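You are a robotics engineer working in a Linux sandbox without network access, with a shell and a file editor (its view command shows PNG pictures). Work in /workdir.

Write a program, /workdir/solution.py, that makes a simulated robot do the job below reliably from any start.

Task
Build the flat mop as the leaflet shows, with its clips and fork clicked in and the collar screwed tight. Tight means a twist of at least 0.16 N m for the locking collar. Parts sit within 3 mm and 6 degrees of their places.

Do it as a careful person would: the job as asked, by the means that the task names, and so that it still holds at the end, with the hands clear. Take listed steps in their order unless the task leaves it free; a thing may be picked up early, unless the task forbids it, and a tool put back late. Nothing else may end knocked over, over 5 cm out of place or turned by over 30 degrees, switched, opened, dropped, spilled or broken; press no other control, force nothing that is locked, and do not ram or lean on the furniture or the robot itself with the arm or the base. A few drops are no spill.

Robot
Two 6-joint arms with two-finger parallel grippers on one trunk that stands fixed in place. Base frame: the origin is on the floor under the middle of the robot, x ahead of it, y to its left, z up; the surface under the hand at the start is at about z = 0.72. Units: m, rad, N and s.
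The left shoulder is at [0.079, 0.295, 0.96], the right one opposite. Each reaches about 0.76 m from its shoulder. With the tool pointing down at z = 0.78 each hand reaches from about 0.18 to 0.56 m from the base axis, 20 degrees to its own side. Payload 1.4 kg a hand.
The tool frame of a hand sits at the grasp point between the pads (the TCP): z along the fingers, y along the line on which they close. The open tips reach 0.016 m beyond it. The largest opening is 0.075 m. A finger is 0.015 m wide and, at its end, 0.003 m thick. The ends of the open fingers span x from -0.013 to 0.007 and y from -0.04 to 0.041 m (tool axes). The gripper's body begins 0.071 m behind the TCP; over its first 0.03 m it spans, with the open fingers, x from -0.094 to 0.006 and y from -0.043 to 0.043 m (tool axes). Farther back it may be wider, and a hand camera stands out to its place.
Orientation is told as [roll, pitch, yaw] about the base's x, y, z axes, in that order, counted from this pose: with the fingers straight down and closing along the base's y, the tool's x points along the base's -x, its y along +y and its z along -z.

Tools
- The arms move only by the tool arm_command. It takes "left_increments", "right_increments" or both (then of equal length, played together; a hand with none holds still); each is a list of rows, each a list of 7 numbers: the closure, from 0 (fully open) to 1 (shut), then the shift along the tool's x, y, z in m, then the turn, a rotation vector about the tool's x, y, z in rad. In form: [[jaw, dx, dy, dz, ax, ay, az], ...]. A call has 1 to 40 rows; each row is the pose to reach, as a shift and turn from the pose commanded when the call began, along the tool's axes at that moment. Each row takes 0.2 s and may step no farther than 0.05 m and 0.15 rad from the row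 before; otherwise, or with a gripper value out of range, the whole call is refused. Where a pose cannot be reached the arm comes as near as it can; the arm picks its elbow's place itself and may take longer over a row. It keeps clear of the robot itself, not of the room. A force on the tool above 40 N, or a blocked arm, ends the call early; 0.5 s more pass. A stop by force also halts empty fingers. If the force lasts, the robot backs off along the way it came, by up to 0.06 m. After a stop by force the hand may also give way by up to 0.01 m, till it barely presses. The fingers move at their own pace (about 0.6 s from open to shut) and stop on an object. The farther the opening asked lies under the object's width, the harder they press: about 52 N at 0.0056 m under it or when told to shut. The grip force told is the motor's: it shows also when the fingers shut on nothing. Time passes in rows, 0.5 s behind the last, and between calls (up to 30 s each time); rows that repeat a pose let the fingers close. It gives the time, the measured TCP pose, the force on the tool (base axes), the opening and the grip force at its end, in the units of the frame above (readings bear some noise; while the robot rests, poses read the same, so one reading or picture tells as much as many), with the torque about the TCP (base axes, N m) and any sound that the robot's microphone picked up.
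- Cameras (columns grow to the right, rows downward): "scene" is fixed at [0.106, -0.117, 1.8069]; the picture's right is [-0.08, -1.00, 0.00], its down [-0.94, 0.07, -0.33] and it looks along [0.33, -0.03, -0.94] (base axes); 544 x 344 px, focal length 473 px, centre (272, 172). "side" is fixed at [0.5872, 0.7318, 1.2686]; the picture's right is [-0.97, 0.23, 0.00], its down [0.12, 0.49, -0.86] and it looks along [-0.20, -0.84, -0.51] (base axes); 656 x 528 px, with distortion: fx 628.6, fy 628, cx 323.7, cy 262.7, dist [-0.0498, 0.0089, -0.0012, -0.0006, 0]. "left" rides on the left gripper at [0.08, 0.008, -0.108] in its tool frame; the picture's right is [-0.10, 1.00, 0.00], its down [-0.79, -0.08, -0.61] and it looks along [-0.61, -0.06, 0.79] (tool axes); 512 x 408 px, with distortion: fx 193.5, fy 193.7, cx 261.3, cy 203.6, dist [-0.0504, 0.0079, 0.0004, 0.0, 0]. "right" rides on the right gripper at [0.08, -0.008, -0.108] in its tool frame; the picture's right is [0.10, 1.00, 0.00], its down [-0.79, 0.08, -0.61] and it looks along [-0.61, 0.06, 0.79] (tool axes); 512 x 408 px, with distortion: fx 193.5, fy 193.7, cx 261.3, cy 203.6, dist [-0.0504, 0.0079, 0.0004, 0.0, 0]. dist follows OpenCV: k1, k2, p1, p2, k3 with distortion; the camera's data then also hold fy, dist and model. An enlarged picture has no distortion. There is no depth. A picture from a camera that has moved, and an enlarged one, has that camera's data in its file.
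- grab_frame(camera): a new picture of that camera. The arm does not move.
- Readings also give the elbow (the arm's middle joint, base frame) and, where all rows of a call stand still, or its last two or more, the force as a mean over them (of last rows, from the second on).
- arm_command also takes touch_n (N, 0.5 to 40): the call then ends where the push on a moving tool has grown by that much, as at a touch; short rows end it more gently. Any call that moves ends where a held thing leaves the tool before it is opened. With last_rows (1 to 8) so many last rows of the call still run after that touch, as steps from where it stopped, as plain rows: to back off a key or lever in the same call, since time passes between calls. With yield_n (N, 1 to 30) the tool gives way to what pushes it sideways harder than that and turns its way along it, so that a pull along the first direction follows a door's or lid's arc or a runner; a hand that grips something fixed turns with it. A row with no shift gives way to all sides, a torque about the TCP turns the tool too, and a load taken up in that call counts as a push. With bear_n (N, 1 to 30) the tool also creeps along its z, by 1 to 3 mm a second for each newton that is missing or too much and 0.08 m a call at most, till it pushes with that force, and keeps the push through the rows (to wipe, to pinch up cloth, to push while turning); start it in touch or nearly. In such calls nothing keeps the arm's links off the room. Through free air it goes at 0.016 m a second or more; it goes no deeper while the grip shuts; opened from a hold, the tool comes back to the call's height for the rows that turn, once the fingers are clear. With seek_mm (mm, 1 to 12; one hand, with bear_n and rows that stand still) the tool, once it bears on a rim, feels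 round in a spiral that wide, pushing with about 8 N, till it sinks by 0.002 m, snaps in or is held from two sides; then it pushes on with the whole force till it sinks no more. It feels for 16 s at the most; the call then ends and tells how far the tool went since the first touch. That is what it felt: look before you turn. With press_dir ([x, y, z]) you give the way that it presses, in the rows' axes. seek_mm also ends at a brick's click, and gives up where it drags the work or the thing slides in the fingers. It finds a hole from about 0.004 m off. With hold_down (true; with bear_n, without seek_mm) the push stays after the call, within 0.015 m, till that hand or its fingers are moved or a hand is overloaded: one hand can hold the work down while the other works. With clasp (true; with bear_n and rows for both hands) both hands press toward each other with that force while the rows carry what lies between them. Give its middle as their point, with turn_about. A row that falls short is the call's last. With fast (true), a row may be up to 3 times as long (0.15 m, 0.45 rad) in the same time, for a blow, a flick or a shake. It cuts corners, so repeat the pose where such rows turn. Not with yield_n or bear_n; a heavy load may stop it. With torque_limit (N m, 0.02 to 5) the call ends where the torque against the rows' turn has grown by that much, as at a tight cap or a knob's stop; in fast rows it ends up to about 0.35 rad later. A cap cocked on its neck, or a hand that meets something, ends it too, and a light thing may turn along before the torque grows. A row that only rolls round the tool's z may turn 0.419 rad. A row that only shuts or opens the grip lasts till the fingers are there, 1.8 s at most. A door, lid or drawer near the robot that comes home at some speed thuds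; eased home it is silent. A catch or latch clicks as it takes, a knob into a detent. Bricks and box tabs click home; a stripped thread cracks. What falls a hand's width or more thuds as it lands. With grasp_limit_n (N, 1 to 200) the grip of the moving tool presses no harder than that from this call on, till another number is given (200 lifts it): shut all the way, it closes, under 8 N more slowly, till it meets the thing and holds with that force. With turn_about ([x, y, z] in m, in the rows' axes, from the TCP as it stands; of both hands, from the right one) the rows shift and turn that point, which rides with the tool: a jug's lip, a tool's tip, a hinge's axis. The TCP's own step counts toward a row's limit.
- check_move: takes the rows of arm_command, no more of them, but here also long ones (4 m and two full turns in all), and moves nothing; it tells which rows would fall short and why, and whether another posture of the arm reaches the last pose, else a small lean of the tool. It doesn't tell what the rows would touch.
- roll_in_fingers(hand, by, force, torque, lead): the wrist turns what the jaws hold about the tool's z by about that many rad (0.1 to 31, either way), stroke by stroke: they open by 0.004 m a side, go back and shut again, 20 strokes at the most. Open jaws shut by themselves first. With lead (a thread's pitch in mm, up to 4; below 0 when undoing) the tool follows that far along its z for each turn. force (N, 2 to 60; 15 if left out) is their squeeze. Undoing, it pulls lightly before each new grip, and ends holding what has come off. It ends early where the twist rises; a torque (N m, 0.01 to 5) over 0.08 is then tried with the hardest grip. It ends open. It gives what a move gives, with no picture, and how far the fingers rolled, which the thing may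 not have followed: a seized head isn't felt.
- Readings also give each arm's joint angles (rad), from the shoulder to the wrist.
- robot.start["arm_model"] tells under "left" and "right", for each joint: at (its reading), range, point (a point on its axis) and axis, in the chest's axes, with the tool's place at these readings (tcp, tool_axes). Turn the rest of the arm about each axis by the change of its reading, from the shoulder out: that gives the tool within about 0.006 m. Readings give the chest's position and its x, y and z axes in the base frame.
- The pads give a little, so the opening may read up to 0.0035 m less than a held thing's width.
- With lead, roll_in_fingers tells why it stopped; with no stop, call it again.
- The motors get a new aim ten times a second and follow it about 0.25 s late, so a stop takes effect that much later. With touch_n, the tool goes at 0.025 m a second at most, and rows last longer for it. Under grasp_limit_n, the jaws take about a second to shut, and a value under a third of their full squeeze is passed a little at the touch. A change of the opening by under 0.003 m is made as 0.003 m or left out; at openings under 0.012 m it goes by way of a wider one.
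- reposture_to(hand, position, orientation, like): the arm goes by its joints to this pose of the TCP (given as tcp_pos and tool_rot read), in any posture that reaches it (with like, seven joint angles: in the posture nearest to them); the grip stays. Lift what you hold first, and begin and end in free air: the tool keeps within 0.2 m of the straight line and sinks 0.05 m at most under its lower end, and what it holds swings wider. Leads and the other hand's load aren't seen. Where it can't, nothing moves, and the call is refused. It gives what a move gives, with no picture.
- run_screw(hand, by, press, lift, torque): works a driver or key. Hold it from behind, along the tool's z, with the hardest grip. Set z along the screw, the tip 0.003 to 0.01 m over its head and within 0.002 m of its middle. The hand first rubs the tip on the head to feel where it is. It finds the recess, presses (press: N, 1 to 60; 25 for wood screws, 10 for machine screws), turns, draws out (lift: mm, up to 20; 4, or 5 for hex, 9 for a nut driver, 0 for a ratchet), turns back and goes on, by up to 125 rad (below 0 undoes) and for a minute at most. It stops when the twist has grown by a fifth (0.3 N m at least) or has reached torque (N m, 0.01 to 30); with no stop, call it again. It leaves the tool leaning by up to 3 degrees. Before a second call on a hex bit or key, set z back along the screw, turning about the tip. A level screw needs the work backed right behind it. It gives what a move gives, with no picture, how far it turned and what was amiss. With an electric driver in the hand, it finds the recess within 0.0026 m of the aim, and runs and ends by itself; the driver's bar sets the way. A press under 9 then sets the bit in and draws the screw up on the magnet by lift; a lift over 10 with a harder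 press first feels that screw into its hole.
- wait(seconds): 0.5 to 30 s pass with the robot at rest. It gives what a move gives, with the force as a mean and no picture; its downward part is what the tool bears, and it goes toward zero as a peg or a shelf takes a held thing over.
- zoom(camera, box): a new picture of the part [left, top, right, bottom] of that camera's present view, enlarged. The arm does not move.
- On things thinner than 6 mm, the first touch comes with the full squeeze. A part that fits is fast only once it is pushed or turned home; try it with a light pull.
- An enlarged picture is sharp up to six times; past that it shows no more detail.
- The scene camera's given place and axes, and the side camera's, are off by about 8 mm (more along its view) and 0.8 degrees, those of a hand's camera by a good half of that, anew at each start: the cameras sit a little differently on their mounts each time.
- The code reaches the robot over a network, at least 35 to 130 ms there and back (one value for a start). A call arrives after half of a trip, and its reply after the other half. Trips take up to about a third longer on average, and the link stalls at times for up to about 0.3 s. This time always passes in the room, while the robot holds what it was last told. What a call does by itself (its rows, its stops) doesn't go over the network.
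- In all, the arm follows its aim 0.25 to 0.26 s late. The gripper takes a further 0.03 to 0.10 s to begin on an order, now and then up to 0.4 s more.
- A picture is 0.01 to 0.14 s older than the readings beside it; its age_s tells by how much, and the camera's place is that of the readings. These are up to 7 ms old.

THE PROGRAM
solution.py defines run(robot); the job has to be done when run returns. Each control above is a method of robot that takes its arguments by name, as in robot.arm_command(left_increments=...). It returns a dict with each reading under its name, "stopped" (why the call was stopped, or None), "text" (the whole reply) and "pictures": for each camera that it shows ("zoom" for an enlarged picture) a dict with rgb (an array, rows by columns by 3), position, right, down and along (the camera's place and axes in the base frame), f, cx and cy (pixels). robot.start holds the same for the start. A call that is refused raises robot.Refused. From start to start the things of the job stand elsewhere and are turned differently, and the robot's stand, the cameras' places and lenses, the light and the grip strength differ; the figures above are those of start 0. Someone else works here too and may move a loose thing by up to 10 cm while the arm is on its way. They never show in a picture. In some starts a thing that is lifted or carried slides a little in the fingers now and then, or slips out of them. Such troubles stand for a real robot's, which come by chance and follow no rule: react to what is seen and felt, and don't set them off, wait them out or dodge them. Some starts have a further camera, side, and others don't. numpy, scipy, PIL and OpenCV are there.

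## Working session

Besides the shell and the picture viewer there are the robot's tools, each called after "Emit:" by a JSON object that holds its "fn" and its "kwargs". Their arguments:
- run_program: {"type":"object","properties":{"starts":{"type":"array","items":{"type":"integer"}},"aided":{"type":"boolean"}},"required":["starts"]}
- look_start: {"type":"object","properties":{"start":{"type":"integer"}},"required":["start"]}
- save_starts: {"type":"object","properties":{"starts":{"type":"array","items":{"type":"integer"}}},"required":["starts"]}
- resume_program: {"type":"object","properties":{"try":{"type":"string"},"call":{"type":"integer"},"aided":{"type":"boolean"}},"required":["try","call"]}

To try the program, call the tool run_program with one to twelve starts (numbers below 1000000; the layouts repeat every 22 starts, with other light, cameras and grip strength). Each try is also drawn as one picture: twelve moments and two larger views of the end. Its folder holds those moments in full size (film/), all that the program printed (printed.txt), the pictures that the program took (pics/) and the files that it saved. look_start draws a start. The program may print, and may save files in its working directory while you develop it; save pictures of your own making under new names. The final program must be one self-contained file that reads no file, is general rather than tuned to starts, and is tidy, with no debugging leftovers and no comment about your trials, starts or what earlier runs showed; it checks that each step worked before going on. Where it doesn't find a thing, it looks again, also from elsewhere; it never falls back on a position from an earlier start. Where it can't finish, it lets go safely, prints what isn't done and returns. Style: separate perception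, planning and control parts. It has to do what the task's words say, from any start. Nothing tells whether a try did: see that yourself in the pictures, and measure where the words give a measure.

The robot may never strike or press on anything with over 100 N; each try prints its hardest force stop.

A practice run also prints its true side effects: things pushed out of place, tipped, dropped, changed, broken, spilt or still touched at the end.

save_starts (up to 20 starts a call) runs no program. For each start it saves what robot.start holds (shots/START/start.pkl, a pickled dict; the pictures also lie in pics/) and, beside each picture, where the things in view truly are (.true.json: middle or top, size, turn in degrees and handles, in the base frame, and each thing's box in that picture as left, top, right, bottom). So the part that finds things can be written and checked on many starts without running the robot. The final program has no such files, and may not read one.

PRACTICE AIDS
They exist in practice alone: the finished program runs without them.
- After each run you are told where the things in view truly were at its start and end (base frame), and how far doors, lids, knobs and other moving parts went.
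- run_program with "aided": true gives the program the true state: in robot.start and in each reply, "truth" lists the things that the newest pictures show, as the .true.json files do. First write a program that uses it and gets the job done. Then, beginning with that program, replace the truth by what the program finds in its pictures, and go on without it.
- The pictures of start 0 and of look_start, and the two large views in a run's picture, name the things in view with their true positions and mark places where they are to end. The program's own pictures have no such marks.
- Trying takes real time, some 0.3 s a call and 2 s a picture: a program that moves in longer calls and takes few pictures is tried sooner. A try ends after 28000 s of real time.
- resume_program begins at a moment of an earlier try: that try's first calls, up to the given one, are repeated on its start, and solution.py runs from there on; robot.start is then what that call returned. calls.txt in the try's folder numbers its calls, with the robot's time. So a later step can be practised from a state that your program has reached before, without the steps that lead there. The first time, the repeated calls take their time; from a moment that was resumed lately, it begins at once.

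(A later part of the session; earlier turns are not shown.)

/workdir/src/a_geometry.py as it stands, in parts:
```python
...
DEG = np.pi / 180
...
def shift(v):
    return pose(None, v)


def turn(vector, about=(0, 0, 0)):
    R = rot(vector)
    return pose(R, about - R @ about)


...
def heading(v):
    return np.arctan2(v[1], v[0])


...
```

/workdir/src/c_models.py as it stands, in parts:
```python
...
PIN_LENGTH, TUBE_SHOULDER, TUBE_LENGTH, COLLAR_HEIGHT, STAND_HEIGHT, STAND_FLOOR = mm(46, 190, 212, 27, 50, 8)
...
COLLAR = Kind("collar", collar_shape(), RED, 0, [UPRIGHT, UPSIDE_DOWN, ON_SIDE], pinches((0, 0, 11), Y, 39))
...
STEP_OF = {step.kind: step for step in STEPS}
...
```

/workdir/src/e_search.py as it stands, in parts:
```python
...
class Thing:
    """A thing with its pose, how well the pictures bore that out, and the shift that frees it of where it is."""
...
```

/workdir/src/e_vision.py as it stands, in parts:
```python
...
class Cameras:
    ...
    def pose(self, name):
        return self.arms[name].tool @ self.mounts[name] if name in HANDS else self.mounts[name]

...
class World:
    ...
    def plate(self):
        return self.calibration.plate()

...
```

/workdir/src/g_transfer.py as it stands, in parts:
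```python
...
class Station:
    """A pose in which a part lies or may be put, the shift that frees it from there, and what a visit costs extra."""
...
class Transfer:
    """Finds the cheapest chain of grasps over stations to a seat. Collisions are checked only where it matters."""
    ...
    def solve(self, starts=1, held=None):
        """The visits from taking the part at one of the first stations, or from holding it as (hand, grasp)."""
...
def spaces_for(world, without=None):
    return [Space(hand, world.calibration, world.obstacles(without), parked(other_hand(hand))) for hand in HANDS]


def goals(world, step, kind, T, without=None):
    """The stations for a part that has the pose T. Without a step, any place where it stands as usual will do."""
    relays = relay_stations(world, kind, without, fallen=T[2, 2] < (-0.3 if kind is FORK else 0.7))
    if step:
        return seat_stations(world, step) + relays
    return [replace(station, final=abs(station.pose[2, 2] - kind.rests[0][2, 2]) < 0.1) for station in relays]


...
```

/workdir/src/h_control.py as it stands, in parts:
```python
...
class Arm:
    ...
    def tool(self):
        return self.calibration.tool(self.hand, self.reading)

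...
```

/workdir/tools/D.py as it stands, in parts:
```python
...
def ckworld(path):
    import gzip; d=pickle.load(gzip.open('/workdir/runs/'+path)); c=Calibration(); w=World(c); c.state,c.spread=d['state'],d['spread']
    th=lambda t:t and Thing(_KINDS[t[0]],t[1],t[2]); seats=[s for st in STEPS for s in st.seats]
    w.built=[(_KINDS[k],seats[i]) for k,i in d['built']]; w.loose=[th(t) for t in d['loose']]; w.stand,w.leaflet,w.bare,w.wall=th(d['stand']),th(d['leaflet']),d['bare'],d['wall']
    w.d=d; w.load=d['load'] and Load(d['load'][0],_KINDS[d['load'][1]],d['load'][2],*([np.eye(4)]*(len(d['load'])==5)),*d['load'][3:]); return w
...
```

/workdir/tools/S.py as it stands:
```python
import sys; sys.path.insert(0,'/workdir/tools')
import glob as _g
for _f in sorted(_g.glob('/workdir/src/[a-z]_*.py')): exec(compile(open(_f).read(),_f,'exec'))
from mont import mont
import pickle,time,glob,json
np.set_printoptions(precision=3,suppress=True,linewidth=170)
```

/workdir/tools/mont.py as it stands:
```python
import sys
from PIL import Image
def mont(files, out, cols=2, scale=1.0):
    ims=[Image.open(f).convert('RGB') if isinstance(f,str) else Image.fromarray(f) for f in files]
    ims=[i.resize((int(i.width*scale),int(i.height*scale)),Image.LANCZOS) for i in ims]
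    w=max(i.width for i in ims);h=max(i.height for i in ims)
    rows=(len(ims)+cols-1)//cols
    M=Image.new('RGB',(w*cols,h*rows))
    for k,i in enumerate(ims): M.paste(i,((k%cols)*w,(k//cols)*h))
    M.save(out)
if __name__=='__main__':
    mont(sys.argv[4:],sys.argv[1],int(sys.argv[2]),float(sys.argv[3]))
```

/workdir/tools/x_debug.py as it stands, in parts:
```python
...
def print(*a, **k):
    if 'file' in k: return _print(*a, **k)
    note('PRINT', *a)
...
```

View /tmp/m137.png

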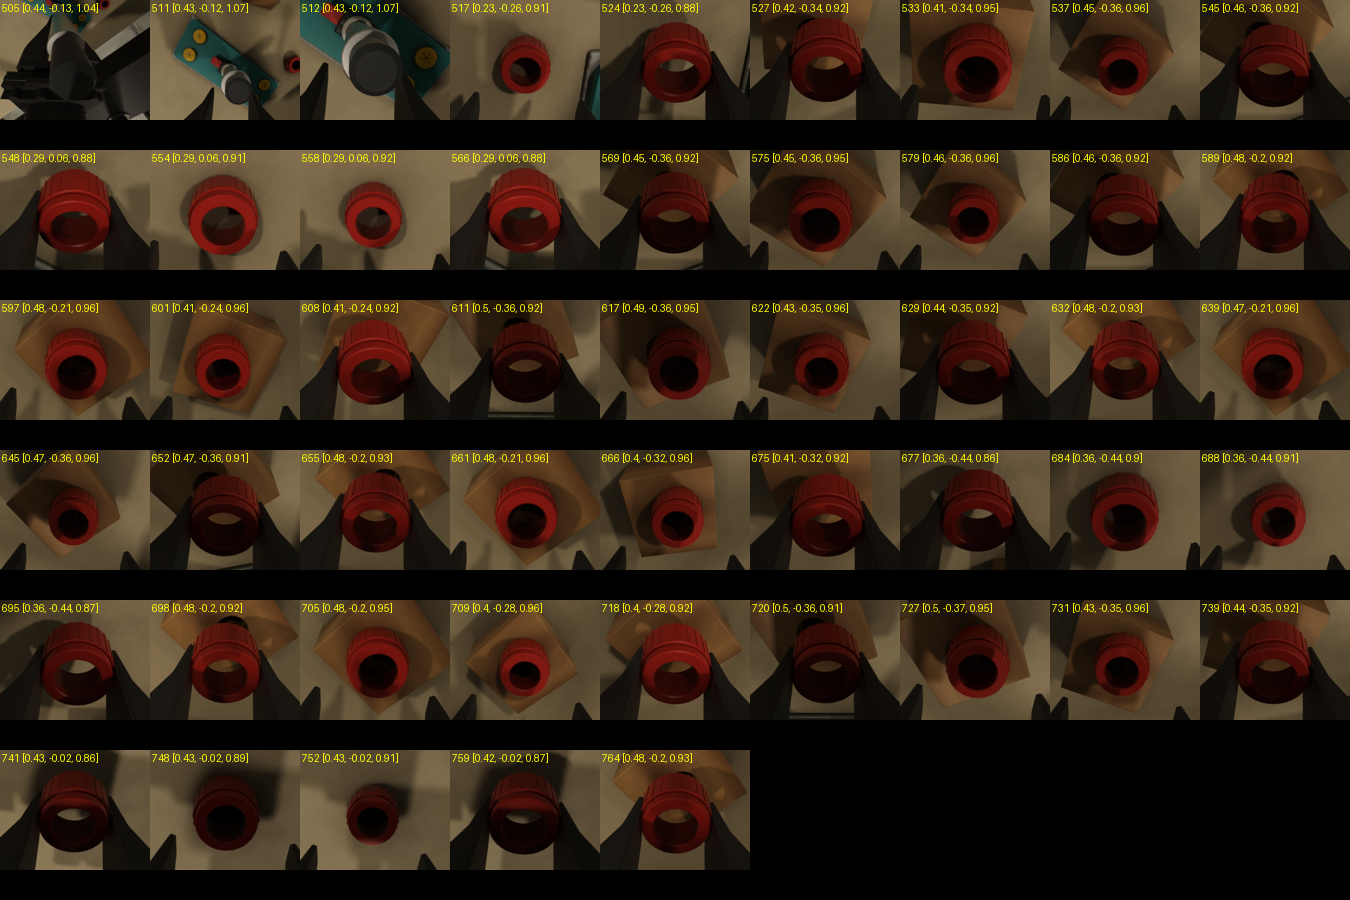

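```bash
cd /workdir && cat tools/D.py 2>/dev/null | head -40; cat tools/py; grep -n "COLLAR = " -A14 src/*.py | cut -c1-170; grep -n "^class Space" -A70 src/*.py | cut -d- -f3- | cut -c1-150; grep -n "def restore" -A22 tools/x_debug.py
```

```text
from S import *
import os
def load(run): return pickle.load(open(run+'/log.pkl','rb'))
RUNS=sorted(glob.glob('/workdir/runs/009_*')+glob.glob('/workdir/runs/010_*'))
G=lambda a,g=0.65:((np.asarray(a)/255.)**g*255).astype(np.uint8)
KN={'mop plate':PLATE,'cloth clip':CLIP,'swivel fork':FORK,'handle socket':SOCKET,'pivot pin':PIN,'handle tube':TUBE,'locking collar':COLLAR,'handle stand':STAND}
BY={k.name:k for k in KN.values()}
def campose(c): return pose(Rotation.from_matrix(np.c_[c['right'],c['down'],c['along']]).as_matrix(),c['position'])
def tpose(t):
    k=KN[t['name']]; R=rot(Z*t['yaw']*DEG)@(rot(X*np.pi/2) if t['tilt']>45 else np.eye(3)); return pose(R,t['centre']-R@k.middle)
def things(log): return [(KN[t['name']],tpose(t)) for l in log if l['tag']=='things' for t in l['things'] if t['name'] in KN]
def tchroma(log,cam):
    c=[l for l in log if l['tag']=='wide' and l['cam']==cam][0]['pic']; v=View(c['rgb'],campose(c),c['f'],(c['cx']-.5,c['cy']-.5),(0,0))
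    uv=v.project(disc(0.2,0.01)+[0.45,-0.1,0.72]); uv=uv[v.shows(uv)]; a,b=chroma(sample(v.image,uv)); return np.median(a),np.median(b)
def mkview(log,l,cam=None):
    c=l['pic']; h=l['cam']; bl=[s.moved(l['read'][h]) for s in finger_solids(l['width'][h])] if h in HANDS else []
    v=View(c['rgb'],campose(c),c['f'],(c['cx']-.5,c['cy']-.5),tchroma(log,h),bl); v.rgb=c['rgb']
    if cam is not None:
        D=cam@inv(v.camera); v.camera=cam; v.blockers=[s.moved(D) for s in v.blockers]
    return v
def overlay(v,shape,T,txt='',blockers=(),im=None,g=0.65):
    im=G(np.clip(v.image,0,255),g).copy() if im is None else im; e=visible_edges(shape,T,v,blockers)
    for p,w in zip(e.uv,e.weight): cv2.circle(im,(int(round(p[0])),int(round(p[1]))),1,(0,255,0) if w==1 else (255,0,255),-1)
    cv2.putText(im,txt,(4,24),0,0.8,(255,255,0),2); return im
def calibrated(r,log):
    pl=pickle.load(open('/tmp/plates.pkl','rb')); c=Calibration(); P=[T for k,T in things(log) if k is PLATE][0]; c.state[-3:]=P[0,3],P[1,3],heading(P[:3,0]); c.spread[-3:,-3:]=np.diag([4e-4,4e-4,.006])**2
    for i,l in enumerate(log):
        if l['tag']=='plate':
            h=l['cam']; rd=l['read'][h]; c.update(h,rd,Fit(c.tool(h,rd)@inv(rd)@pl[r,i][0],pl[r,i][1],1,1,99))
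    return c
def calview(log,l,c):
    h=l['cam']; return mkview(log,l,c.tool(h,l['read'][h])@inv(l['read'][h])@campose(l['pic'])) if h in HANDS else mkview(log,l)
def _rich(x):
    if isinstance(x,dict) and '_view' in x:
        rgb=cv2.imdecode(x['_view'],1); v=View(rgb,x['camera'],x['f'],x['centre'],x['chroma'],_rich(x['blockers'])); v.rgb=rgb; return v
    if isinstance(x,dict) and '_solid' in x: return Solid(x['_solid'].astype(float),x['planes'].astype(float))
    if isinstance(x,list): return [_rich(y) for y in x]
    return x
class Rec:
    def __init__(s,f):
#!/bin/bash
OMP_NUM_THREADS=1 OPENBLAS_NUM_THREADS=1 PYTHONPATH=$PYTHONPATH:/workdir/tools exec python "$@"
src/c_models.py:271:COLLAR = Kind("collar", collar_shape(), RED, 0, [UPRIGHT, UPSIDE_DOWN, ON_SIDE], pinches((0, 0, 11), Y, 39))
src/c_models.py-272-
src/c_models.py-273-
src/c_models.py-274-def thumbs(point, way, yaws, width=0, hinge=Y):
src/c_models.py-275-    """Poses of the tool whose fingertips, that far apart, push a point of a part along a way (mm and degrees).
src/c_models.py-276-
src/c_models.py-277-    The tool tilts about one of its axes, which stays level.
src/c_models.py-278-    """
src/c_models.py-279-    tilts = spins(hinge, np.arange(-50, 51, 5) * DEG)
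src/c_models.py-280-    R = (spins(Z, np.array(yaws) * DEG)[:, None] @ TOOL_DOWN @ tilts).reshape(-1, 3, 3)
src/c_models.py-281-    tips = mm(*itertools.product((-5.5, 5.5), (-3, 3), (0,)), *itertools.product((-12, 5.5), (-4, 4), (-8,)))
src/c_models.py-282-    places = mm(*point) - np.outer((way @ R @ tips.T).max(axis=1), way) - R @ (FINGER_REACH * Z)
src/c_models.py-283-    return [Grasp(T, width * MM) for T in transforms(R, places)]
src/c_models.py-284-
src/c_models.py-285-
src/f_planning.py:24:class Space:
    """The room that one arm has among solids and beside the other arm."""

    def __init__(self, hand, calibration, solids, other_joints):
        self.hand, self.calibration, self.solids = hand, calibration, FURNITURE + list(solids)
        self.other = balls(links(other_hand(hand), other_joints), LINK_BALLS + HAND_BALLS)

    def strain(self, poses):
        """For tool poses (..., 4, 4): 0 with room in all joints, more near a limit, infinite out of reach."""
        q, spare = self.calibration.posture(self.hand, poses)
        room = np.delete(np.minimum(q - JOINT_LOW, JOINT_HIGH - q), 2, axis=-1).min(axis=-1)
        stretch = ramp(spare, 0.05, SPARE_REACH) ** 2 + 10 * ramp(spare, 0.026, SPARE_REACH) ** 2
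        strain = ramp(room, 0.3, JOINT_ROOM) ** 2 + stretch
        return np.where((room > JOINT_ROOM) & (spare > SPARE_REACH), strain, np.inf)

    def clearance(self, q, width, load=None, enough=0.03):
        """For joint angles (m, 6): how far arm, hand and load (points in the tool frame) stay from everything."""
        frames = links(self.hand, np.atleast_2d(q))
        local = hand_cloud(width) if load is None else np.vstack([hand_cloud(width), load])
        centres, radii = balls(frames, LINK_BALLS[2:])
        tools = frames[:, 6]
        points = np.concatenate([centres, local @ tools[:, :3, :3].transpose(0, 2, 1) + tools[:, None, :3, 3]], 1)
        radii = np.r_[radii, np.full(len(BODY_CLOUD), BODY_MARGIN), np.zeros(len(local) - len(BODY_CLOUD))]
        low, high = (points - radii[:, None]).min(axis=1) - enough, (points + radii[:, None]).max(axis=1) + enough
        least = np.full(len(points), enough)
        for solid in self.solids:
            near = ((solid.low < high) & (solid.high > low)).all(axis=1)
            if near.any():
                least[near] = np.minimum(least[near], (solid.distance(points[near]) - radii).min(axis=1))
        outer = np.r_[:len(LINK_BALLS) - 2, len(LINK_BALLS) - 2:len(radii):7]
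        apart = cdist(points[:, outer].reshape(-1, 3), self.other[0]).reshape(len(points), len(outer), -1)
        return np.minimum(least, (apart - radii[outer, None] - self.other[1]).min(axis=(1, 2)) - 0.015)

    def clearance_at(self, poses, width, load=None):
        """The clearance at tool poses (..., 4, 4)."""
        q = inverse(self.hand, poses)[0]
        return self.clearance(q.reshape(-1, 6), width, load).reshape(q.shape[:-1])

    def admits(self, tool, width):
        """Whether the hand can be at a pose, if only just."""
        return self.calibration.posture(self.hand, tool)[1] > 0 and self.clearance_at(tool, width) > -3 * MM

    def route(self, start, goal, width, load, margin, narrows):
        """Joint angles to pass through from start to goal, or None: the shortest free way in a lazy roadmap.

        From an end with less room than the margin, the room has to grow, at the latest after the narrows' length.
        """
        ends = np.array([start, goal])
        tools = forward(self.hand, ends)
        allowed = np.minimum(self.clearance(ends, width, load), margin) - 2 * MM
        nodes = [start, goal]
        for T in tools:
            inward = unit((ARM_BASE[self.hand] - T[:3, 3]) * (1, 1, 0))
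            for step in (0.04 * Z, 0.09 * Z, 0.16 * Z + 0.04 * inward, 0.1 * Z + 0.1 * inward, -0.07 * T[:3, 2],
                         -0.14 * T[:3, 2], -0.03 * T[:3, 2]):
                q, spare = inverse(self.hand, shift(step) @ T)
                nodes += [q] if spare > 0 else []
        chance = np.random.default_rng(0)
        nodes += list(start + (goal - start) * chance.random((60, 1))
                      + chance.normal((0, -0.35, 0, 0, 0, 0), (0.35, 0.3, 0.3, 0.3, 0.2, 0.3), (60, 6)))
        nodes = np.clip(nodes, JOINT_LOW + 0.05, JOINT_HIGH - 0.05)
        nodes[:, 2] = np.maximum(nodes[:, 2], FOREARM_BEND + 0.35)
        nodes[:2] = ends

        def free(q):
            places = forward(self.hand, q)[:, None, :3, 3]
            beyond = np.maximum(np.linalg.norm(places - tools[:, :3, 3], axis=-1) - narrows, 0)
            needed = (allowed + 0.15 * beyond).min(axis=1)
            return self.clearance(q, width, load) > np.minimum(needed, margin)

        nodes = nodes[np.r_[True, True, free(nodes[2:])]]
98:def restore(robot, path):
99-    import gzip; d = pickle.load(gzip.open(path)); robot.start['pictures'] = d['lenses']; w = globals().get('Builder', Fitter)(robot); wd = w.world; _N[0] = d['n']
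100-    th = lambda t: t and Thing(_KINDS[t[0]], *t[1:], *([0.06 * Z] * (len(t) == 3 and _KINDS[t[0]] is TUBE))); seats = [s for st in STEPS for s in st.seats]
101-    wd.calibration.state, wd.calibration.spread = d['state'], d['spread']; wd.built = [(_KINDS[k], seats[i]) for k, i in d['built']]
102-    wd.loose = [th(t) for t in d['loose']]; wd.stand, wd.leaflet, wd.bare, wd.wall = th(d['stand']), th(d['leaflet']), d['bare'], d['wall']
103-    w.cameras.mounts, w.cameras.chromas = d['mounts'], d['chromas']
104-    for h, a in w.arms.items(): a.closure = d['closure'][h]; a.aim = d.get('aim', {}).get(h, a.aim)
105-    l = d['load']
106-    if l: w.load = Load(l[0], _KINDS[l[1]], l[2], *([np.eye(4)] * (len(l) == 5)), *l[3:])
107-    l = d.get('last')
108-    if l and wd.built: w.last = Fitting(STEPS[l[0]], wd.built[-1][1], l[5])
109-    w.link.latched = d.get('latched', True)
110-    w.awake = True
111-    return w
112-def guarded(f):
113-    def run(robot):
114-        try: f(robot)
115-        except Exception as e:
116-            note(traceback.format_exc()[-1500:]); _print('ended:', repr(e)[:150])
117-        note('END')
118-    return run
119-
120-def _seated(view, step, T, fit, others):
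```

```bash
cd /workdir && grep -n "def put_down" -A48 src/*.py | cut -d- -f3- | cut -c1-150; grep -n "def pick" -A60 src/*.py | cut -d- -f3- | cut -c1-150; grep -n "^class Kind" -A45 src/*.py | cut -d- -f3- | cut -c1-150
```

```text
src/i_worker.py:254:    def put_down(self, visit):
        """Sets the held part down at a station on the way, and looks where it has come to lie."""
        arm, planned = self.arms[visit.hand], self.load
        self.go(arm.hand, shift(visit.station.out) @ visit.tool)
        with suppress(Trouble):
            self.check_load()
        tool = visit.pose @ inv(self.load.pose)
        self.check_room(planned, tool)
        Approach(arm, tool, -Z).settle(shift(0.01 * Z) @ tool, 2 * MM)
        arm.slide(shift(-3 * MM * Z) @ tool, 0.002)
        note("down", gap(tool, arm.tool)[:3] * 1000, arm.push)
        arm.relax()
        thing = Thing(self.load.kind, self.load.kind.twin_near(visit.station.pose, visit.pose))
        self.let_go()
        self.world.loose.append(thing)
        self.measure(thing, arm.hand, 0.01)
src/i_worker.py:220:    def pick(self, visit, thing):
        if self.grip(visit, thing):
            arm = self.arms[visit.hand]
            arm.slide(shift(visit.station.out) @ arm.tool, 0.008)
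            self.check_load()
        return self.load is not None

    def holds(self):
        return self.load is not None and abs(self.arms[self.load.hand].width + 1.5 * MM - self.load.width) < 8 * MM

    def check_load(self, also=()):
        """Measures how the part sits in the fingers; gives the view, which also holds the further points."""
        load, arm = self.load, self.arms[self.load.hand]
        if not self.holds():
            raise Trouble(f"the {load.kind.name} has slipped out of the fingers")
        corners = apply(arm.tool @ load.pose, load.kind.hull.corners)
        view = self.cameras.look(load.hand, around([*corners, *also], 0.012))
        self.load = sight_load(view, arm.tool, load, self.world.blockers())
        return view

    def check_room(self, planned, tool):
        """Makes sure that the hand can still take the load, which may have slid since the plan, to a tool's pose."""
        load = self.load
        swung = np.linalg.norm(gap(planned.pose, load.pose)[3:]) > 25 * DEG
        if swung or load.gripped is not planned.gripped and not self.space(load.hand).admits(tool, load.width):
            raise Trouble(f"the {load.kind.name} has slid too far in the fingers")

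    def let_go(self):
        """Opens the fingers and draws them back."""
        load, self.load = self.load, None
        arm = self.arms[load.hand]
        arm.open_to(load.width + FINGER_GAP * 0.8)
        arm.slide(arm.tool @ shift(-STAND_OFF * Z), 0.008)

    def put_down(self, visit):
        """Sets the held part down at a station on the way, and looks where it has come to lie."""
        arm, planned = self.arms[visit.hand], self.load
        self.go(arm.hand, shift(visit.station.out) @ visit.tool)
        with suppress(Trouble):
            self.check_load()
        tool = visit.pose @ inv(self.load.pose)
        self.check_room(planned, tool)
        Approach(arm, tool, -Z).settle(shift(0.01 * Z) @ tool, 2 * MM)
        arm.slide(shift(-3 * MM * Z) @ tool, 0.002)
        note("down", gap(tool, arm.tool)[:3] * 1000, arm.push)
        arm.relax()
        thing = Thing(self.load.kind, self.load.kind.twin_near(visit.station.pose, visit.pose))
        self.let_go()
        self.world.loose.append(thing)
        self.measure(thing, arm.hand, 0.01)
src/c_models.py:225:class Kind:
    """A kind of part: its shape, how it can lie on the table and how it can be held.

    Its first rest is the usual one. It looks the same after a turn by the period about its z (0: any turn).
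    """
    name: str
    shape: Shape
    colour: int
    period: float
    rests: list
    grasps: list = field(default_factory=list)
    centred: bool = True

    def __post_init__(self):
        self.rests = [resting(self.shape, rot(vector)) if self.centred else shift(TABLE_Z * Z) for vector in self.rests]
        corners = self.shape.corners
        self.middle = (corners.min(axis=0) + corners.max(axis=0)) / 2
        self.radius = np.linalg.norm(corners - self.middle, axis=1).max()
        self.hull = Solid(corners)
        self.cloud = np.vstack([solid.cloud(10 * MM) for solid in self.shape.solids])
        self.twins = transforms(spins(Z, np.arange(0, 6.28, self.period or 15 * DEG)), 0 * Z)
        self.grasps = [grasp for grasp in self.grasps if min(
            solid.distance(apply(grasp.tool, BODY_CLOUD)).min() for solid in self.shape.solids) > 8 * MM]

    def twin_near(self, T, other):
        """The pose that looks like T and is turned least from the other."""
        R = T[:3, :3].T @ other[:3, :3]
        spin = np.arctan2(R[1, 0] - R[0, 1], R[0, 0] + R[1, 1])
        return T @ turn(Z * (spin - wrap(spin, self.period) if self.period else spin))


UPRIGHT, ON_SIDE, ON_END, UPSIDE_DOWN = 0 * X, X * np.pi / 2, Y * np.pi / 2, X * np.pi
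PLATE = Kind("plate", plate_shape(), TEAL, np.pi, [UPRIGHT])
LEAFLET = Kind("leaflet", leaflet_shape(), TEAL, 2 * np.pi, [UPRIGHT], centred=False)
STAND = Kind("stand", stand_shape(), WOOD, np.pi / 2, [UPRIGHT])
CLIP = Kind("clip", clip_shape(), YELLOW, 0, [UPRIGHT, UPSIDE_DOWN, ON_SIDE, X * 52.7 * DEG],
            pinches((0, 0, 17.5), Y, 28) + pinches((0, 0, 19), Y, 28, 0.3) + pinches((0, 0, 10.5), Y, 28, 1.5))
FORK = Kind("fork", fork_shape(), DARK, np.pi, [ON_SIDE, UPRIGHT, ON_END],
            pinches((0, 0, 27), X, 43) + pinches((17, 0, 22), Z, 44, 2) + pinches((17, 0, 22), -Z, 44, 2))
SOCKET = Kind("socket", socket_shape(), GREY, np.pi, [UPRIGHT, UPSIDE_DOWN, ON_SIDE, ON_END],
              [grasp for a in range(0, 180, 30) for grasp in pinches((0, 0, 47), rot(Z * a * DEG) @ X, 32)])
PIN = Kind("pin", pin_shape(), RED, 2 * np.pi, [UPRIGHT],
           [grasp for sign in (1, -1)
            for grasp in pinches((-14, 0, 2), sign * Y, 16) + pinches((-12, 0, 0), sign * X, 24, 4, 9)])
TUBE = Kind("tube", tube_shape(), DARK, 0, [ON_SIDE],
            pinches((0, 0, 100), Y, 22) + pinches((0, 0, 135), Y, 22, 0.3) + pinches((0, 0, 170), Y, 22, 0.6))
```

```bash
cd /workdir && cat tools/S.py | head -30; sed -n 40,80p tools/D.py | cut -c1-260
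```

```text
import sys; sys.path.insert(0,'/workdir/tools')
import glob as _g
for _f in sorted(_g.glob('/workdir/src/[a-z]_*.py')): exec(compile(open(_f).read(),_f,'exec'))
from mont import mont
import pickle,time,glob,json
np.set_printoptions(precision=3,suppress=True,linewidth=170)
    def __init__(s,f):
        s.__dict__.update({k:_rich(v) for k,v in pickle.load(open(f,'rb')).items()}); s.file=f
        if isinstance(getattr(s,'kind',0),str): s.kind=BY[s.kind]
def recs(pat,kind=None):
    out=[]
    for f in sorted(glob.glob('/workdir/runs/'+pat)):
        if kind is None or pickle.load(open(f,'rb')).get('kind')==kind: out.append(Rec(f))
    return out
def big(v,shape,T,scale=2,g=0.55,txt=''):
    im=cv2.resize(G(v.rgb,g),None,fx=scale,fy=scale,interpolation=cv2.INTER_CUBIC); e=visible_edges(shape,T,v)
    for p,w in zip((e.uv+.5)*scale-.5,e.weight): cv2.circle(im,(int(round(p[0])),int(round(p[1]))),1,(0,255,0) if w==1 else (0,0,255),-1)
    uv=v.project(apply(T,shape.corners))*scale; lo=np.maximum(uv.min(0)-25,0).astype(int); hi=(uv.max(0)+25).astype(int)
    im=im[lo[1]:hi[1],lo[0]:hi[0]].copy(); cv2.putText(im,txt,(4,18),0,0.55,(255,255,0),2); return im
def sheet(ims,cols,path='/workdir/view/a.png'):
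    h=max(i.shape[0] for i in ims); w=max(i.shape[1] for i in ims); rows=-(-len(ims)//cols); S=np.zeros((h*rows,w*cols,3),np.uint8)
    for k,i in enumerate(ims): S[k//cols*h:k//cols*h+i.shape[0],k%cols*w:k%cols*w+i.shape[1]]=i
    cv2.imwrite(path,S[...,::-1])
_KINDS=[PLATE,LEAFLET,STAND,CLIP,FORK,SOCKET,PIN,TUBE,COLLAR]
def ckworld(path):
    import gzip; d=pickle.load(gzip.open('/workdir/runs/'+path)); c=Calibration(); w=World(c); c.state,c.spread=d['state'],d['spread']
    th=lambda t:t and Thing(_KINDS[t[0]],t[1],t[2]); seats=[s for st in STEPS for s in st.seats]
    w.built=[(_KINDS[k],seats[i]) for k,i in d['built']]; w.loose=[th(t) for t in d['loose']]; w.stand,w.leaflet,w.bare,w.wall=th(d['stand']),th(d['leaflet']),d['bare'],d['wall']
    w.d=d; w.load=d['load'] and Load(d['load'][0],_KINDS[d['load'][1]],d['load'][2],*([np.eye(4)]*(len(d['load'])==5)),*d['load'][3:]); return w
_IDX={}
def nextview(r,k=1):
    """the k-th zoom after a record's view, from the same place"""
    run=os.path.dirname(os.path.dirname(r.file))
    if run not in _IDX: _IDX[run]=[(f,json.load(open(f))) for f in sorted(glob.glob(run+'/pics/*_zoom.json'),key=lambda f:int(os.path.basename(f).split('_')[0]))]
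    L=_IDX[run]; v=r.view
    for i,(f,j) in enumerate(L):
        if abs(j['f']-v.f)<0.2 and abs(j['cx']-.5-v.centre[0])<0.2 and abs(j['cy']-.5-v.centre[1])<0.2 and np.array_equal(cv2.imread(f[:-4]+'png')[...,::-1],v.rgb):
            f,j=L[i+k]; rgb=cv2.imread(f[:-4]+'png')[...,::-1].copy(); w=View(rgb,v.camera,j['f'],(j['cx']-.5,j['cy']-.5),v.table_chroma,v.blockers); w.rgb=rgb; return w
```

```bash
cd /workdir && cat > /tmp/cyc.py <<'E'
from D import *
def note(*a,**k): pass
import S; S.note=note
w=ckworld('083_start137/ck_481.pkl')
step=STEP_OF[COLLAR]
print('plate',w.plate[:3,3], 'stand', w.stand.pose[:3,3], heading(w.stand.pose[:3,0])/DEG)
s0=w.calibration.state.copy()
def show(ch): return ','.join(f"{v.hand[0]}{np.round(np.degrees(np.arccos(-v.tool[2,2])))}{'S' if v.station.final else ''}@{np.round(v.pose[:3,3],2).tolist()}y{heading(v.tool[:3,1])/DEG:.0f}" for v in ch)
for dx in (0,0.004,0.008,0.012):
  w.calibration.state=s0.copy(); w.calibration.state[-3]+=dx
  for yaw in (0,4,8,12):
    T=shift(w.stand.pose[:3,3]+(STAND_HEIGHT)*Z)@turn(Z*yaw*DEG)
    th=Thing(COLLAR,T); w.loose=[th]
    st=[Station(th.pose,th.out)]+goals(w,step,COLLAR,th.pose,th)
    t=Transfer(COLLAR,st,spaces_for(w,th),COLLAR.grasps)
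    try: print(dx,yaw,show(t.solve(1)))
    except Trouble as e: print(dx,yaw,e)
E
time tools/py /tmp/cyc.py; grep -n "^def pinches" -A16 src/c_models.py; grep -n "def obstacles" -A16 src/*.py | cut -d- -f3-; grep -n "^class Thing" -A24 src/*.py | cut -d- -f3-
```

```text
plate [ 0.4   -0.109  0.738] stand [ 0.483 -0.283  0.721] 34.30315587746207
0 0 r49.0@[0.48, -0.28, 0.77]y-15,r49.0S@[0.4, -0.11, 0.8]y-3
0 4 r49.0@[0.48, -0.28, 0.77]y-11,r49.0S@[0.4, -0.11, 0.8]y-3
0 8 r49.0@[0.48, -0.28, 0.77]y-7,r49.0S@[0.4, -0.11, 0.8]y-3
0 12 r49.0@[0.48, -0.28, 0.77]y-18,r49.0S@[0.4, -0.11, 0.8]y-3
0.004 0 r49.0@[0.48, -0.28, 0.77]y-15,r49.0S@[0.4, -0.11, 0.8]y-3
0.004 4 r49.0@[0.48, -0.28, 0.77]y-11,r49.0S@[0.4, -0.11, 0.8]y-3
0.004 8 r49.0@[0.48, -0.28, 0.77]y-7,r49.0S@[0.4, -0.11, 0.8]y-3
0.004 12 r49.0@[0.48, -0.28, 0.77]y-18,r49.0S@[0.4, -0.11, 0.8]y-3
0.008 0 r49.0@[0.48, -0.28, 0.77]y-15,r49.0S@[0.41, -0.11, 0.8]y-3
0.008 4 r49.0@[0.48, -0.28, 0.77]y-11,r49.0S@[0.41, -0.11, 0.8]y-3
0.008 8 r49.0@[0.48, -0.28, 0.77]y-7,r49.0S@[0.41, -0.11, 0.8]y-3
0.008 12 r49.0@[0.48, -0.28, 0.77]y-18,r49.0S@[0.41, -0.11, 0.8]y-3
0.012 0 r49.0@[0.48, -0.28, 0.77]y-15,r49.0S@[0.41, -0.11, 0.8]y-3
0.012 4 r49.0@[0.48, -0.28, 0.77]y-11,r49.0S@[0.41, -0.11, 0.8]y-3
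0.012 8 r49.0@[0.48, -0.28, 0.77]y-7,r49.0S@[0.41, -0.11, 0.8]y-3
0.012 12 r49.0@[0.48, -0.28, 0.77]y-18,r49.0S@[0.41, -0.11, 0.8]y-3
218:def pinches(point, axis, width, cost=0.0, short=0.0):
219-    """Grasps of a point of a part along a closing axis, from every side; the pads may stop short of it (all in mm)."""
220-    R = align(Y, axis) @ spins(Y, np.arange(0, 360, 3.75) * DEG)
221-    return [Grasp(T, width * MM, cost) for T in transforms(R, mm(*point) - R @ (PADS + short * MM * Z))]
222-
223-
224-@dataclass(eq=False)
225-class Kind:
226-    """A kind of part: its shape, how it can lie on the table and how it can be held.
227-
228-    Its first rest is the usual one. It looks the same after a turn by the period about its z (0: any turn).
229-    """
230-    name: str
231-    shape: Shape
232-    colour: int
233-    period: float
234-    rests: list
src/e_vision.py:120:    def obstacles(self, without=None):
        solids = [box((-1, -2, 0), (2, self.wall + 0.01, 2)), box((-1, 0.58, 0), (2, 2, 1.05))]
        solids += [solid for thing in self.built_things() for solid in thing.solids]
        solids += [thing.hull.grown(5 * MM) for thing in self.loose if thing is not without]
        fixed = (self.stand, 2 * MM), (self.leaflet, 15 * MM)
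        return solids + [thing.hull.grown(margin) for thing, margin in fixed if thing]

    def blockers(self, without=None):
        return [solid for thing in self.fixtures() + self.loose if thing is not without for solid in thing.solids]


@dataclass
class Load:
    """A part in a hand: where it lay, and its poses in the tool's frame as last seen and as gripped or slid to."""
    hand: str
    kind: Kind
    width: float
src/e_search.py:14:class Thing:
    """A thing with its pose, how well the pictures bore that out, and the shift that frees it of where it is."""
    kind: Kind
    pose: np.ndarray
    score: float = 1.0
    out: np.ndarray = field(default_factory=lambda: 0.03 * Z)

    @property
    def middle(self):
        return apply(self.pose, self.kind.middle)

    @property
    def hull(self):
        return self.kind.hull.moved(self.pose)

    @property
    def solids(self):
        return [solid.moved(self.pose) for solid in self.kind.shape.solids]


def from_above(view, image, height):
    """An image of the view laid out on the table's grid at a height, and the cells that the view shows."""
    points = np.dstack([GRID, np.full(GRID.shape[:2], TABLE_Z + height)])
    uv = view.project(points)
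    shown = view.shows(uv) & ((points - view.eye) @ view.camera[:3, 2] > 0.03)
real	0m23.434s
user	0m20.898s
sys	0m2.111s
```

```bash
cd /workdir && cat > /tmp/cyc.py <<'E'
from D import *
from multiprocessing import Pool
def note(*a,**k): pass
import S; S.note=note
w=ckworld('083_start137/ck_481.pkl')
step=STEP_OF[COLLAR]
s0=w.calibration.state.copy(); st0=w.stand.pose.copy()
def show(ch): return ','.join(f"{v.hand[0]}{np.round(np.degrees(np.arccos(-v.tool[2,2])))}{'S' if v.station.final else ''}@{np.round(v.pose[:3,3],2).tolist()}y{heading(v.tool[:3,1])/DEG:.0f}" for v in ch)
def one(k):
    r=np.random.default_rng(k)
    w.calibration.state=s0.copy(); dp=r.normal((0.009,0.001),0.002); w.calibration.state[-3:-1]+=dp
    ds=r.normal((0.003,0,0),(0.003,0.002,0)); w.stand.pose=shift(ds)@st0
    d=r.normal(0,(0.002,0.002,0.0007))
    T=shift(w.stand.pose[:3,3]+(STAND_HEIGHT)*Z+d)@turn(Z*r.uniform(0,15)*DEG)
    th=Thing(COLLAR,T); w.loose=[th]
    st=[Station(th.pose,th.out)]+goals(w,step,COLLAR,th.pose,th)
    t=Transfer(COLLAR,st,spaces_for(w,th),COLLAR.grasps)
    try: return f"{k} {np.round(dp*1000)} {np.round(ds*1000)} {np.round(d*1000,1)} {show(t.solve(1))}"
    except Trouble as e: return f"{k} {e}"
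with Pool(os.cpu_count()) as p:
    for l in p.map(one,range(32)): print(l)
E
time tools/py /tmp/cyc.py
```

```text
0 [9. 1.] [5. 0. 0.] [0.7 2.6 0.7] r49.0@[0.49, -0.28, 0.77]y-7,r49.0S@[0.41, -0.11, 0.8]y-123
1 [10.  3.] [ 4. -3.  0.] [ 0.9 -1.1  0.4] r49.0@[0.49, -0.29, 0.77]y-7,r49.0S@[0.41, -0.11, 0.8]y-123
2 [ 9. -0.] [ 2. -5.  0.] [ 2.3 -0.7  0.5] r49.0@[0.49, -0.29, 0.77]y-11,r49.0S@[0.41, -0.11, 0.8]y-123
3 [13. -4.] [ 4. -1.  0.] [-0.4 -4.  -0.2] r49.0@[0.49, -0.29, 0.77]y-19,r49.0S@[0.41, -0.11, 0.8]y-3
4 [8. 1.] [8. 1. 0.] [-0.  -1.2  0.1] r49.0@[0.49, -0.28, 0.77]y-17,r49.0S@[0.41, -0.11, 0.8]y-123
5 [ 7. -2.] [2. 1. 0.] [ 0.2 -1.1 -0.5] r49.0@[0.49, -0.28, 0.77]y-14,r49.0S@[0.41, -0.11, 0.8]y-123
6 [11.  5.] [-5. -0.  0.] [2.7 1.3 1. ] r49.0@[0.48, -0.28, 0.77]y-14,r49.0S@[0.41, -0.1, 0.8]y-3
7 [9. 2.] [ 2. -2.  0.] [-2.   0.1  0.9] r49.0@[0.48, -0.28, 0.77]y-18,r49.0S@[0.41, -0.11, 0.8]y-123
8 [ 6. -2.] [-1. -1.  0.] [-0.4 -1.9  0.6] r49.0@[0.48, -0.29, 0.77]y-13,r49.0S@[0.41, -0.11, 0.8]y-123
9 [7. 1.] [-2.  1.  0.] [-0.9  0.9  0.2] r49.0@[0.48, -0.28, 0.77]y-15,r49.0S@[0.41, -0.11, 0.8]y-3
10 [ 7. -0.] [1. 1. 0.] [0.3 1.7 0.6] r49.0@[0.48, -0.28, 0.77]y-9,r49.0S@[0.41, -0.11, 0.8]y-3
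11 [9. 4.] [ 7. -1.  0.] [-1.1  1.1 -0. ] r49.0@[0.49, -0.28, 0.77]y-16,r49.0S@[0.41, -0.11, 0.8]y-3
12 [9. 3.] [5. 1. 0.] [-2.4 -1.3 -0.9] r0.0@[0.49, -0.28, 0.77]y43,r1.0@[0.49, -0.28, 0.77]y19,r48.0@[0.49, -0.28, 0.77]y-11,r49.0S@[0.41, -0.11, 0.8]y-3
13 [13. -5.] [6. 0. 0.] [0.8 3.7 0. ] r49.0@[0.49, -0.28, 0.77]y-16,r49.0S@[0.41, -0.11, 0.8]y-3
14 [10. -1.] [-2. -6.  0.] [2.5 0.1 0.4] r49.0@[0.48, -0.29, 0.77]y-8,r49.0S@[0.41, -0.11, 0.8]y-3
15 [ 6. -1.] [ 4. -1.  0.] [ 1.6 -2.9  0.7] r49.0@[0.49, -0.29, 0.77]y-18,r49.0S@[0.41, -0.11, 0.8]y-123
16 [8. 2.] [6. 2. 0.] [-0.8  1.1 -0.3] r49.0@[0.49, -0.28, 0.77]y-12,r49.0S@[0.41, -0.11, 0.8]y-3
17 [11.  2.] [ 1. -3.  0.] [ 0.  -1.6 -0.6] r49.0@[0.48, -0.29, 0.77]y-15,r49.0S@[0.41, -0.11, 0.8]y-3
18 [ 8. -1.] [ 5. -2.  0.] [ 1.8 -0.7  0.4] r49.0@[0.49, -0.29, 0.77]y-8,r49.0S@[0.41, -0.11, 0.8]y-3
19 [8. 3.] [ 4. -1.  0.] [-2.9  1.2 -0.4] r49.0@[0.48, -0.28, 0.77]y-10,r49.0S@[0.41, -0.11, 0.8]y-123
20 [8. 3.] [7. 1. 0.] [-1.  -1.8 -0.6] r49.0@[0.49, -0.28, 0.77]y-5,r49.0S@[0.41, -0.11, 0.8]y-3
21 [10.  4.] [-2.  3.  0.] [-1.6 -1.6 -0.8] r49.0@[0.48, -0.28, 0.77]y-1,r49.0S@[0.41, -0.1, 0.8]y-123
22 [ 6. -1.] [-1. -1.  0.] [-3.2  1.9  0.9] r49.0@[0.48, -0.28, 0.77]y-14,r49.0S@[0.41, -0.11, 0.8]y-3
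23 [10.  1.] [ 3. -5.  0.] [-4.3  1.8  0.4] r49.0@[0.48, -0.29, 0.77]y-4,r49.0S@[0.41, -0.11, 0.8]y-123
24 [12.  2.] [-0. -0.  0.] [-0.5  1.2 -0.9] r0.0@[0.48, -0.28, 0.77]y42,r1.0@[0.48, -0.28, 0.77]y-11,r48.0@[0.48, -0.28, 0.77]y-11,r49.0S@[0.41, -0.11, 0.8]y-3
25 [10.  1.] [ 1. -5.  0.] [ 1.9  2.1 -0.4] r49.0@[0.49, -0.28, 0.77]y-13,r49.0S@[0.41, -0.11, 0.8]y-123
26 [ 5. -5.] [6. 3. 0.] [-0.9 -0.1 -0.2] r49.0@[0.49, -0.28, 0.77]y-7,r49.0S@[0.4, -0.11, 0.8]y-123
27 [12.  3.] [ 6. -2.  0.] [-0.3 -0.4  0.8] r49.0@[0.49, -0.29, 0.77]y-11,r49.0S@[0.41, -0.11, 0.8]y-123
28 [7. 1.] [ 2. -1.  0.] [ 1.9 -0.  -0.8] r0.0@[0.49, -0.28, 0.77]y38,r1.0@[0.48, -0.28, 0.77]y-176,r48.0@[0.48, -0.28, 0.77]y-11,r49.0S@[0.41, -0.11, 0.8]y-3
29 [8. 1.] [ 3. -0.  0.] [-0.5  0.6 -0. ] r49.0@[0.48, -0.28, 0.77]y-15,r49.0S@[0.41, -0.11, 0.8]y-123
30 [12.  2.] [ 0. -0.  0.] [ 4.7 -1.9  1. ] r49.0@[0.49, -0.28, 0.77]y-9,r49.0S@[0.41, -0.11, 0.8]y-3
31 [8. 2.] [ 5. -2.  0.] [0.5 1.6 0.2] r49.0@[0.49, -0.28, 0.77]y-15,r49.0S@[0.41, -0.11, 0.8]y-3
real	0m26.671s
user	0m45.168s
sys	0m4.482s
```

```bash
cd /workdir && sed -n 95,222p src/i_worker.py | cut -c1-150; grep -n "^def sight_thing" -A32 src/*.py | cut -d- -f3-
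```

```text
            with self.overlooking(hand), suppress(Trouble):
                cameras.balance(hand)
                mounted[hand] = cameras.fit_mount(hand)
                sight_plate(cameras, world, hand, 0.05)
        cameras.align(finder, seen, world.plate)
        views = cameras.tiles("scene") + [cameras.look("right")]
        world.leaflet = find_leaflet([cameras.look("scene"), views[-1]], world.plate)
        world.stand = next(iter(search(STAND, views, world.built_things(), 1, doubt=6)), None)
        world.wall = right_edge(bare_table(views))
        with self.keeping_high():
            for hand, count in itertools.product(HANDS[::-1], range(4)):
                with suppress(Trouble):
                    self.look_at(world.plate[:3, 3], (0.25, 0.3, 0.36, 0.43, 0.5), [hand])
                    mounted[hand] = mounted[hand] or cameras.fit_mount(hand)
                    sight_plate(cameras, world, hand, 0.03 if count < 2 else 0.012)
            self.park(*HANDS)

    def outlooks(self):
        """Sets of views of the table: from the scene camera first, then from the hands at more and more places."""
        cameras = self.cameras
        views = cameras.tiles("scene")
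        self.world.bare = bare_table(views + [cameras.look("right")])
        yield views
        for hand in HANDS[::-1]:
            with self.overlooking(hand):
                views = cameras.tiles(hand)
            yield views
        for y, x in itertools.product((-0.42, -0.12, 0.18), (0.35, 0.6)):
            with suppress(Trouble):
                with self.keeping_high():
                    hand = self.look_at(np.array([x, y, TABLE_Z]), (0.3, 0.36, 0.43, 0.5))
                yield [cameras.look(hand, table_patch((x - 0.16, x + 0.16), (y - 0.18, y + 0.18)))]

    def relocate_plate(self):
        """Finds the plate anew, wherever it may have got to."""
        finder, seen = self.spot_plate()
        for hand in self.free_hands(seen[:3, 3]):
            with self.overlooking(hand), suppress(Trouble):
                sight_plate(self.cameras, self.world, hand, 0.03)
                break
        self.cameras.align(finder, seen, self.world.plate)

    def survey(self, kinds, fallen=False):
        """Finds the plate, the stand and the loose parts of these kinds, which may have fallen."""
        world = self.world
        self.park(*HANDS)
        world.loose = []
        self.relocate_plate()
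        found = {kind: [] for kind in (STAND, TUBE, CLIP, COLLAR, PIN, FORK, SOCKET) if kind in kinds or kind is STAND}
        for views in self.outlooks():
            known = world.built_things() + [world.leaflet] * bool(world.leaflet)
            for kind in found:
                count = max(kinds.count(kind), 1)
                if kind is TUBE and found[STAND]:
                    found[TUBE] = find_tube(views, found[STAND][0], known, found[TUBE], self.mistaken)
                elif sum(thing.score > GOOD for thing in found[kind]) < count:
                    found[kind] = search(kind, views, known, count, fallen and kind is not STAND,
                                         found=found[kind], mistaken=self.mistaken)
                known += [thing for thing in found[kind][:count] if thing.score > FAINT]
            world.stand = next((thing for thing in known if thing.kind is STAND), world.stand)
            world.loose = [thing for thing in known if thing.kind in kinds and thing in found[thing.kind]]
            if found[STAND] and sum(thing.score > GOOD for thing in world.loose) == len(kinds):
                break
        if not world.stand:
            raise Trouble("the stand is not in sight")
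        world.wall = min([world.wall] + [thing.hull.low[1] - 0.04 for thing in world.fixtures() + world.loose
                                         if thing.score > GOOD and thing.kind is not LEAFLET])

    def examine(self, thing, across=0 * Z):
        """Measures a loose thing's pose from nearby; gives the view."""
        hand = self.look_at(thing.middle, (0.17, 0.21, 0.26, 0.32, 0.4), across=across)
        return self.measure(thing, hand, 0.025)

    def orient(self, socket):
        """Finds which way an upright socket's cross hole runs, which shows only from the side."""
        evidence, blockers = 0.0, self.world.blockers(socket)
        for _ in range(5):
            view = self.examine(socket, across=Z)
            evidence += hole_shown(socket.pose, view, blockers) - hole_shown(socket.pose @ QUARTER_TURN, view, blockers)
            note("HOLE", evidence, np.abs(unit(apply(inv(socket.pose), view.eye))))
            if abs(evidence) > 1.2:
                break
        if evidence < 0:
            socket.pose = socket.pose @ QUARTER_TURN

    def measure(self, thing, hand, radius):
        try:
            seen, view = sight_thing(self.cameras, self.world, hand, thing, radius)
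        except Trouble:
            self.mistaken.append(thing)
            raise
        thing.pose = thing.kind.twin_near(seen, thing.pose)
        return view

    def grip(self, visit, thing):
        """Grips a part as a visit says, after a close look at it; tells whether it lay as the visit supposed."""
        arm, planned = self.arms[visit.hand], thing.pose
        self.park(other_hand(arm.hand))
        arm.open_to(visit.grasp.width + FINGER_GAP)
        hover = visit.tool @ shift(-STAND_OFF * Z)
        self.go(arm.hand, hover)
        approach = Approach(arm, hover, hover[:3, 2])
        approach.settle(hover)
        self.measure(thing, arm.hand, 0.02)
        tool = thing.pose @ inv(planned) @ visit.tool
        change = gap(visit.tool, tool)
        if np.linalg.norm(change[:3]) > 10 * MM or np.linalg.norm(change[3:]) > 6 * DEG:
            return False
        approach.settle(tool @ shift(-STAND_OFF * Z), 1 * MM)
        with arm.way_back(visit.grasp.width + FINGER_GAP):
            for back, allowed in mm((30, 9), (10, 7), (0, 5.5)):
                arm.slide(tool @ shift(-back * Z), 0.006)
                miss = (inv(tool) @ arm.tool)[:3, 3] + back * Z
                note("pick miss", miss * 1000)
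                if np.linalg.norm(miss - max(miss[2], 0) / 2 * Z) > allowed:
                    raise Trouble(f"the fingers met something on the way to the {thing.kind.name}")
            off = gap(shift(PADS), inv(arm.tool) @ tool @ shift(PADS)) * (1, 0, 1, 0, 1, 0)
            arm.open_to(0)
            if abs(arm.width + 1.5 * MM - visit.grasp.width) > 5 * MM:
                raise Trouble(f"the fingers missed the {thing.kind.name}")
        self.world.loose.remove(thing)
        in_hand = nudge(shift(PADS), off) @ shift(-PADS) @ inv(visit.grasp.tool)
        self.load = Load(arm.hand, thing.kind, visit.grasp.width, thing.pose, in_hand, in_hand)
        return True

    def pick(self, visit, thing):
        if self.grip(visit, thing):
            arm = self.arms[visit.hand]
src/e_vision.py:230:def sight_thing(cameras, world, hand, thing, radius):
    """The pose of a loose thing within the radius of its last place, and the hand's view that shows it.

    The socket looks much the same after a quarter turn, and is taken to be turned as before.
    """
    kind, blockers = thing.kind, world.blockers(thing)
    view = cameras.look(hand, around(thing.hull.corners, radius + 0.005))
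    lean = 2 * DEG if kind is TUBE else 0.6 * DEG
    prior = belief((0.02, 0.02, 2.5 * MM), (lean, lean, 0.3))
    turns = (0,) if not kind.period and thing.pose[2, 2] > 0.9 else (-10, 0, 10)
    poses = [turn(Z * a * DEG, thing.middle) @ thing.pose for a in turns]
    fits = [fit_edges(kind.shape, T, [view], prior, 3 * MM, blockers)
            for T in match(kind.shape, poses, disc(radius, 2 * MM), view, 2 * MM, blockers, keep=2)]
    if kind is not TUBE and all(fit.score < 0.7 for fit in fits):
        fits.append(find_near(kind, rest_poses(kind, thing.middle), view, radius, 2, blockers))
    fit = best_fit(fits)
    if fit.score < 0.8 and floor_at([Thing(PLATE, world.plate)], thing.hull.corners[:, None] + ring(0.01, 0, 6)).any():
        leaning = find_leaning(kind, thing.pose, view, radius, blockers)
        fit = leaning if leaning.score > fit.score + 0.1 else fit
    if fit.score < LIKELY:
        raise Trouble(f"the {kind.name} is not where it was")
    if kind is SOCKET and abs(fit.pose[:3, 0] @ thing.pose[:3, 0]) < 0.7:
        fit = fit_edges(kind.shape, fit.pose @ QUARTER_TURN, [view], prior, 2 * MM, blockers)
    return fit.pose, view


def sight_tube(view, foot, blockers):
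    """The pose of the tube, which leans by its play over the pose of its foot."""
    fits = []
    for T in match(TUBE.shape, [foot], disc(0.02, 1.5 * MM), view, 1.5 * MM, blockers):
        T = pose(align(Z, apply(T, TUBE_LENGTH * Z) - foot[:3, 3]) @ foot[:3, :3], foot[:3, 3])
        fits.append(fit_edges(TUBE.shape, T, [view], belief(1.5 * MM, 4 * DEG), 2 * MM, blockers, foot))
    fit = best_fit(fits)
```

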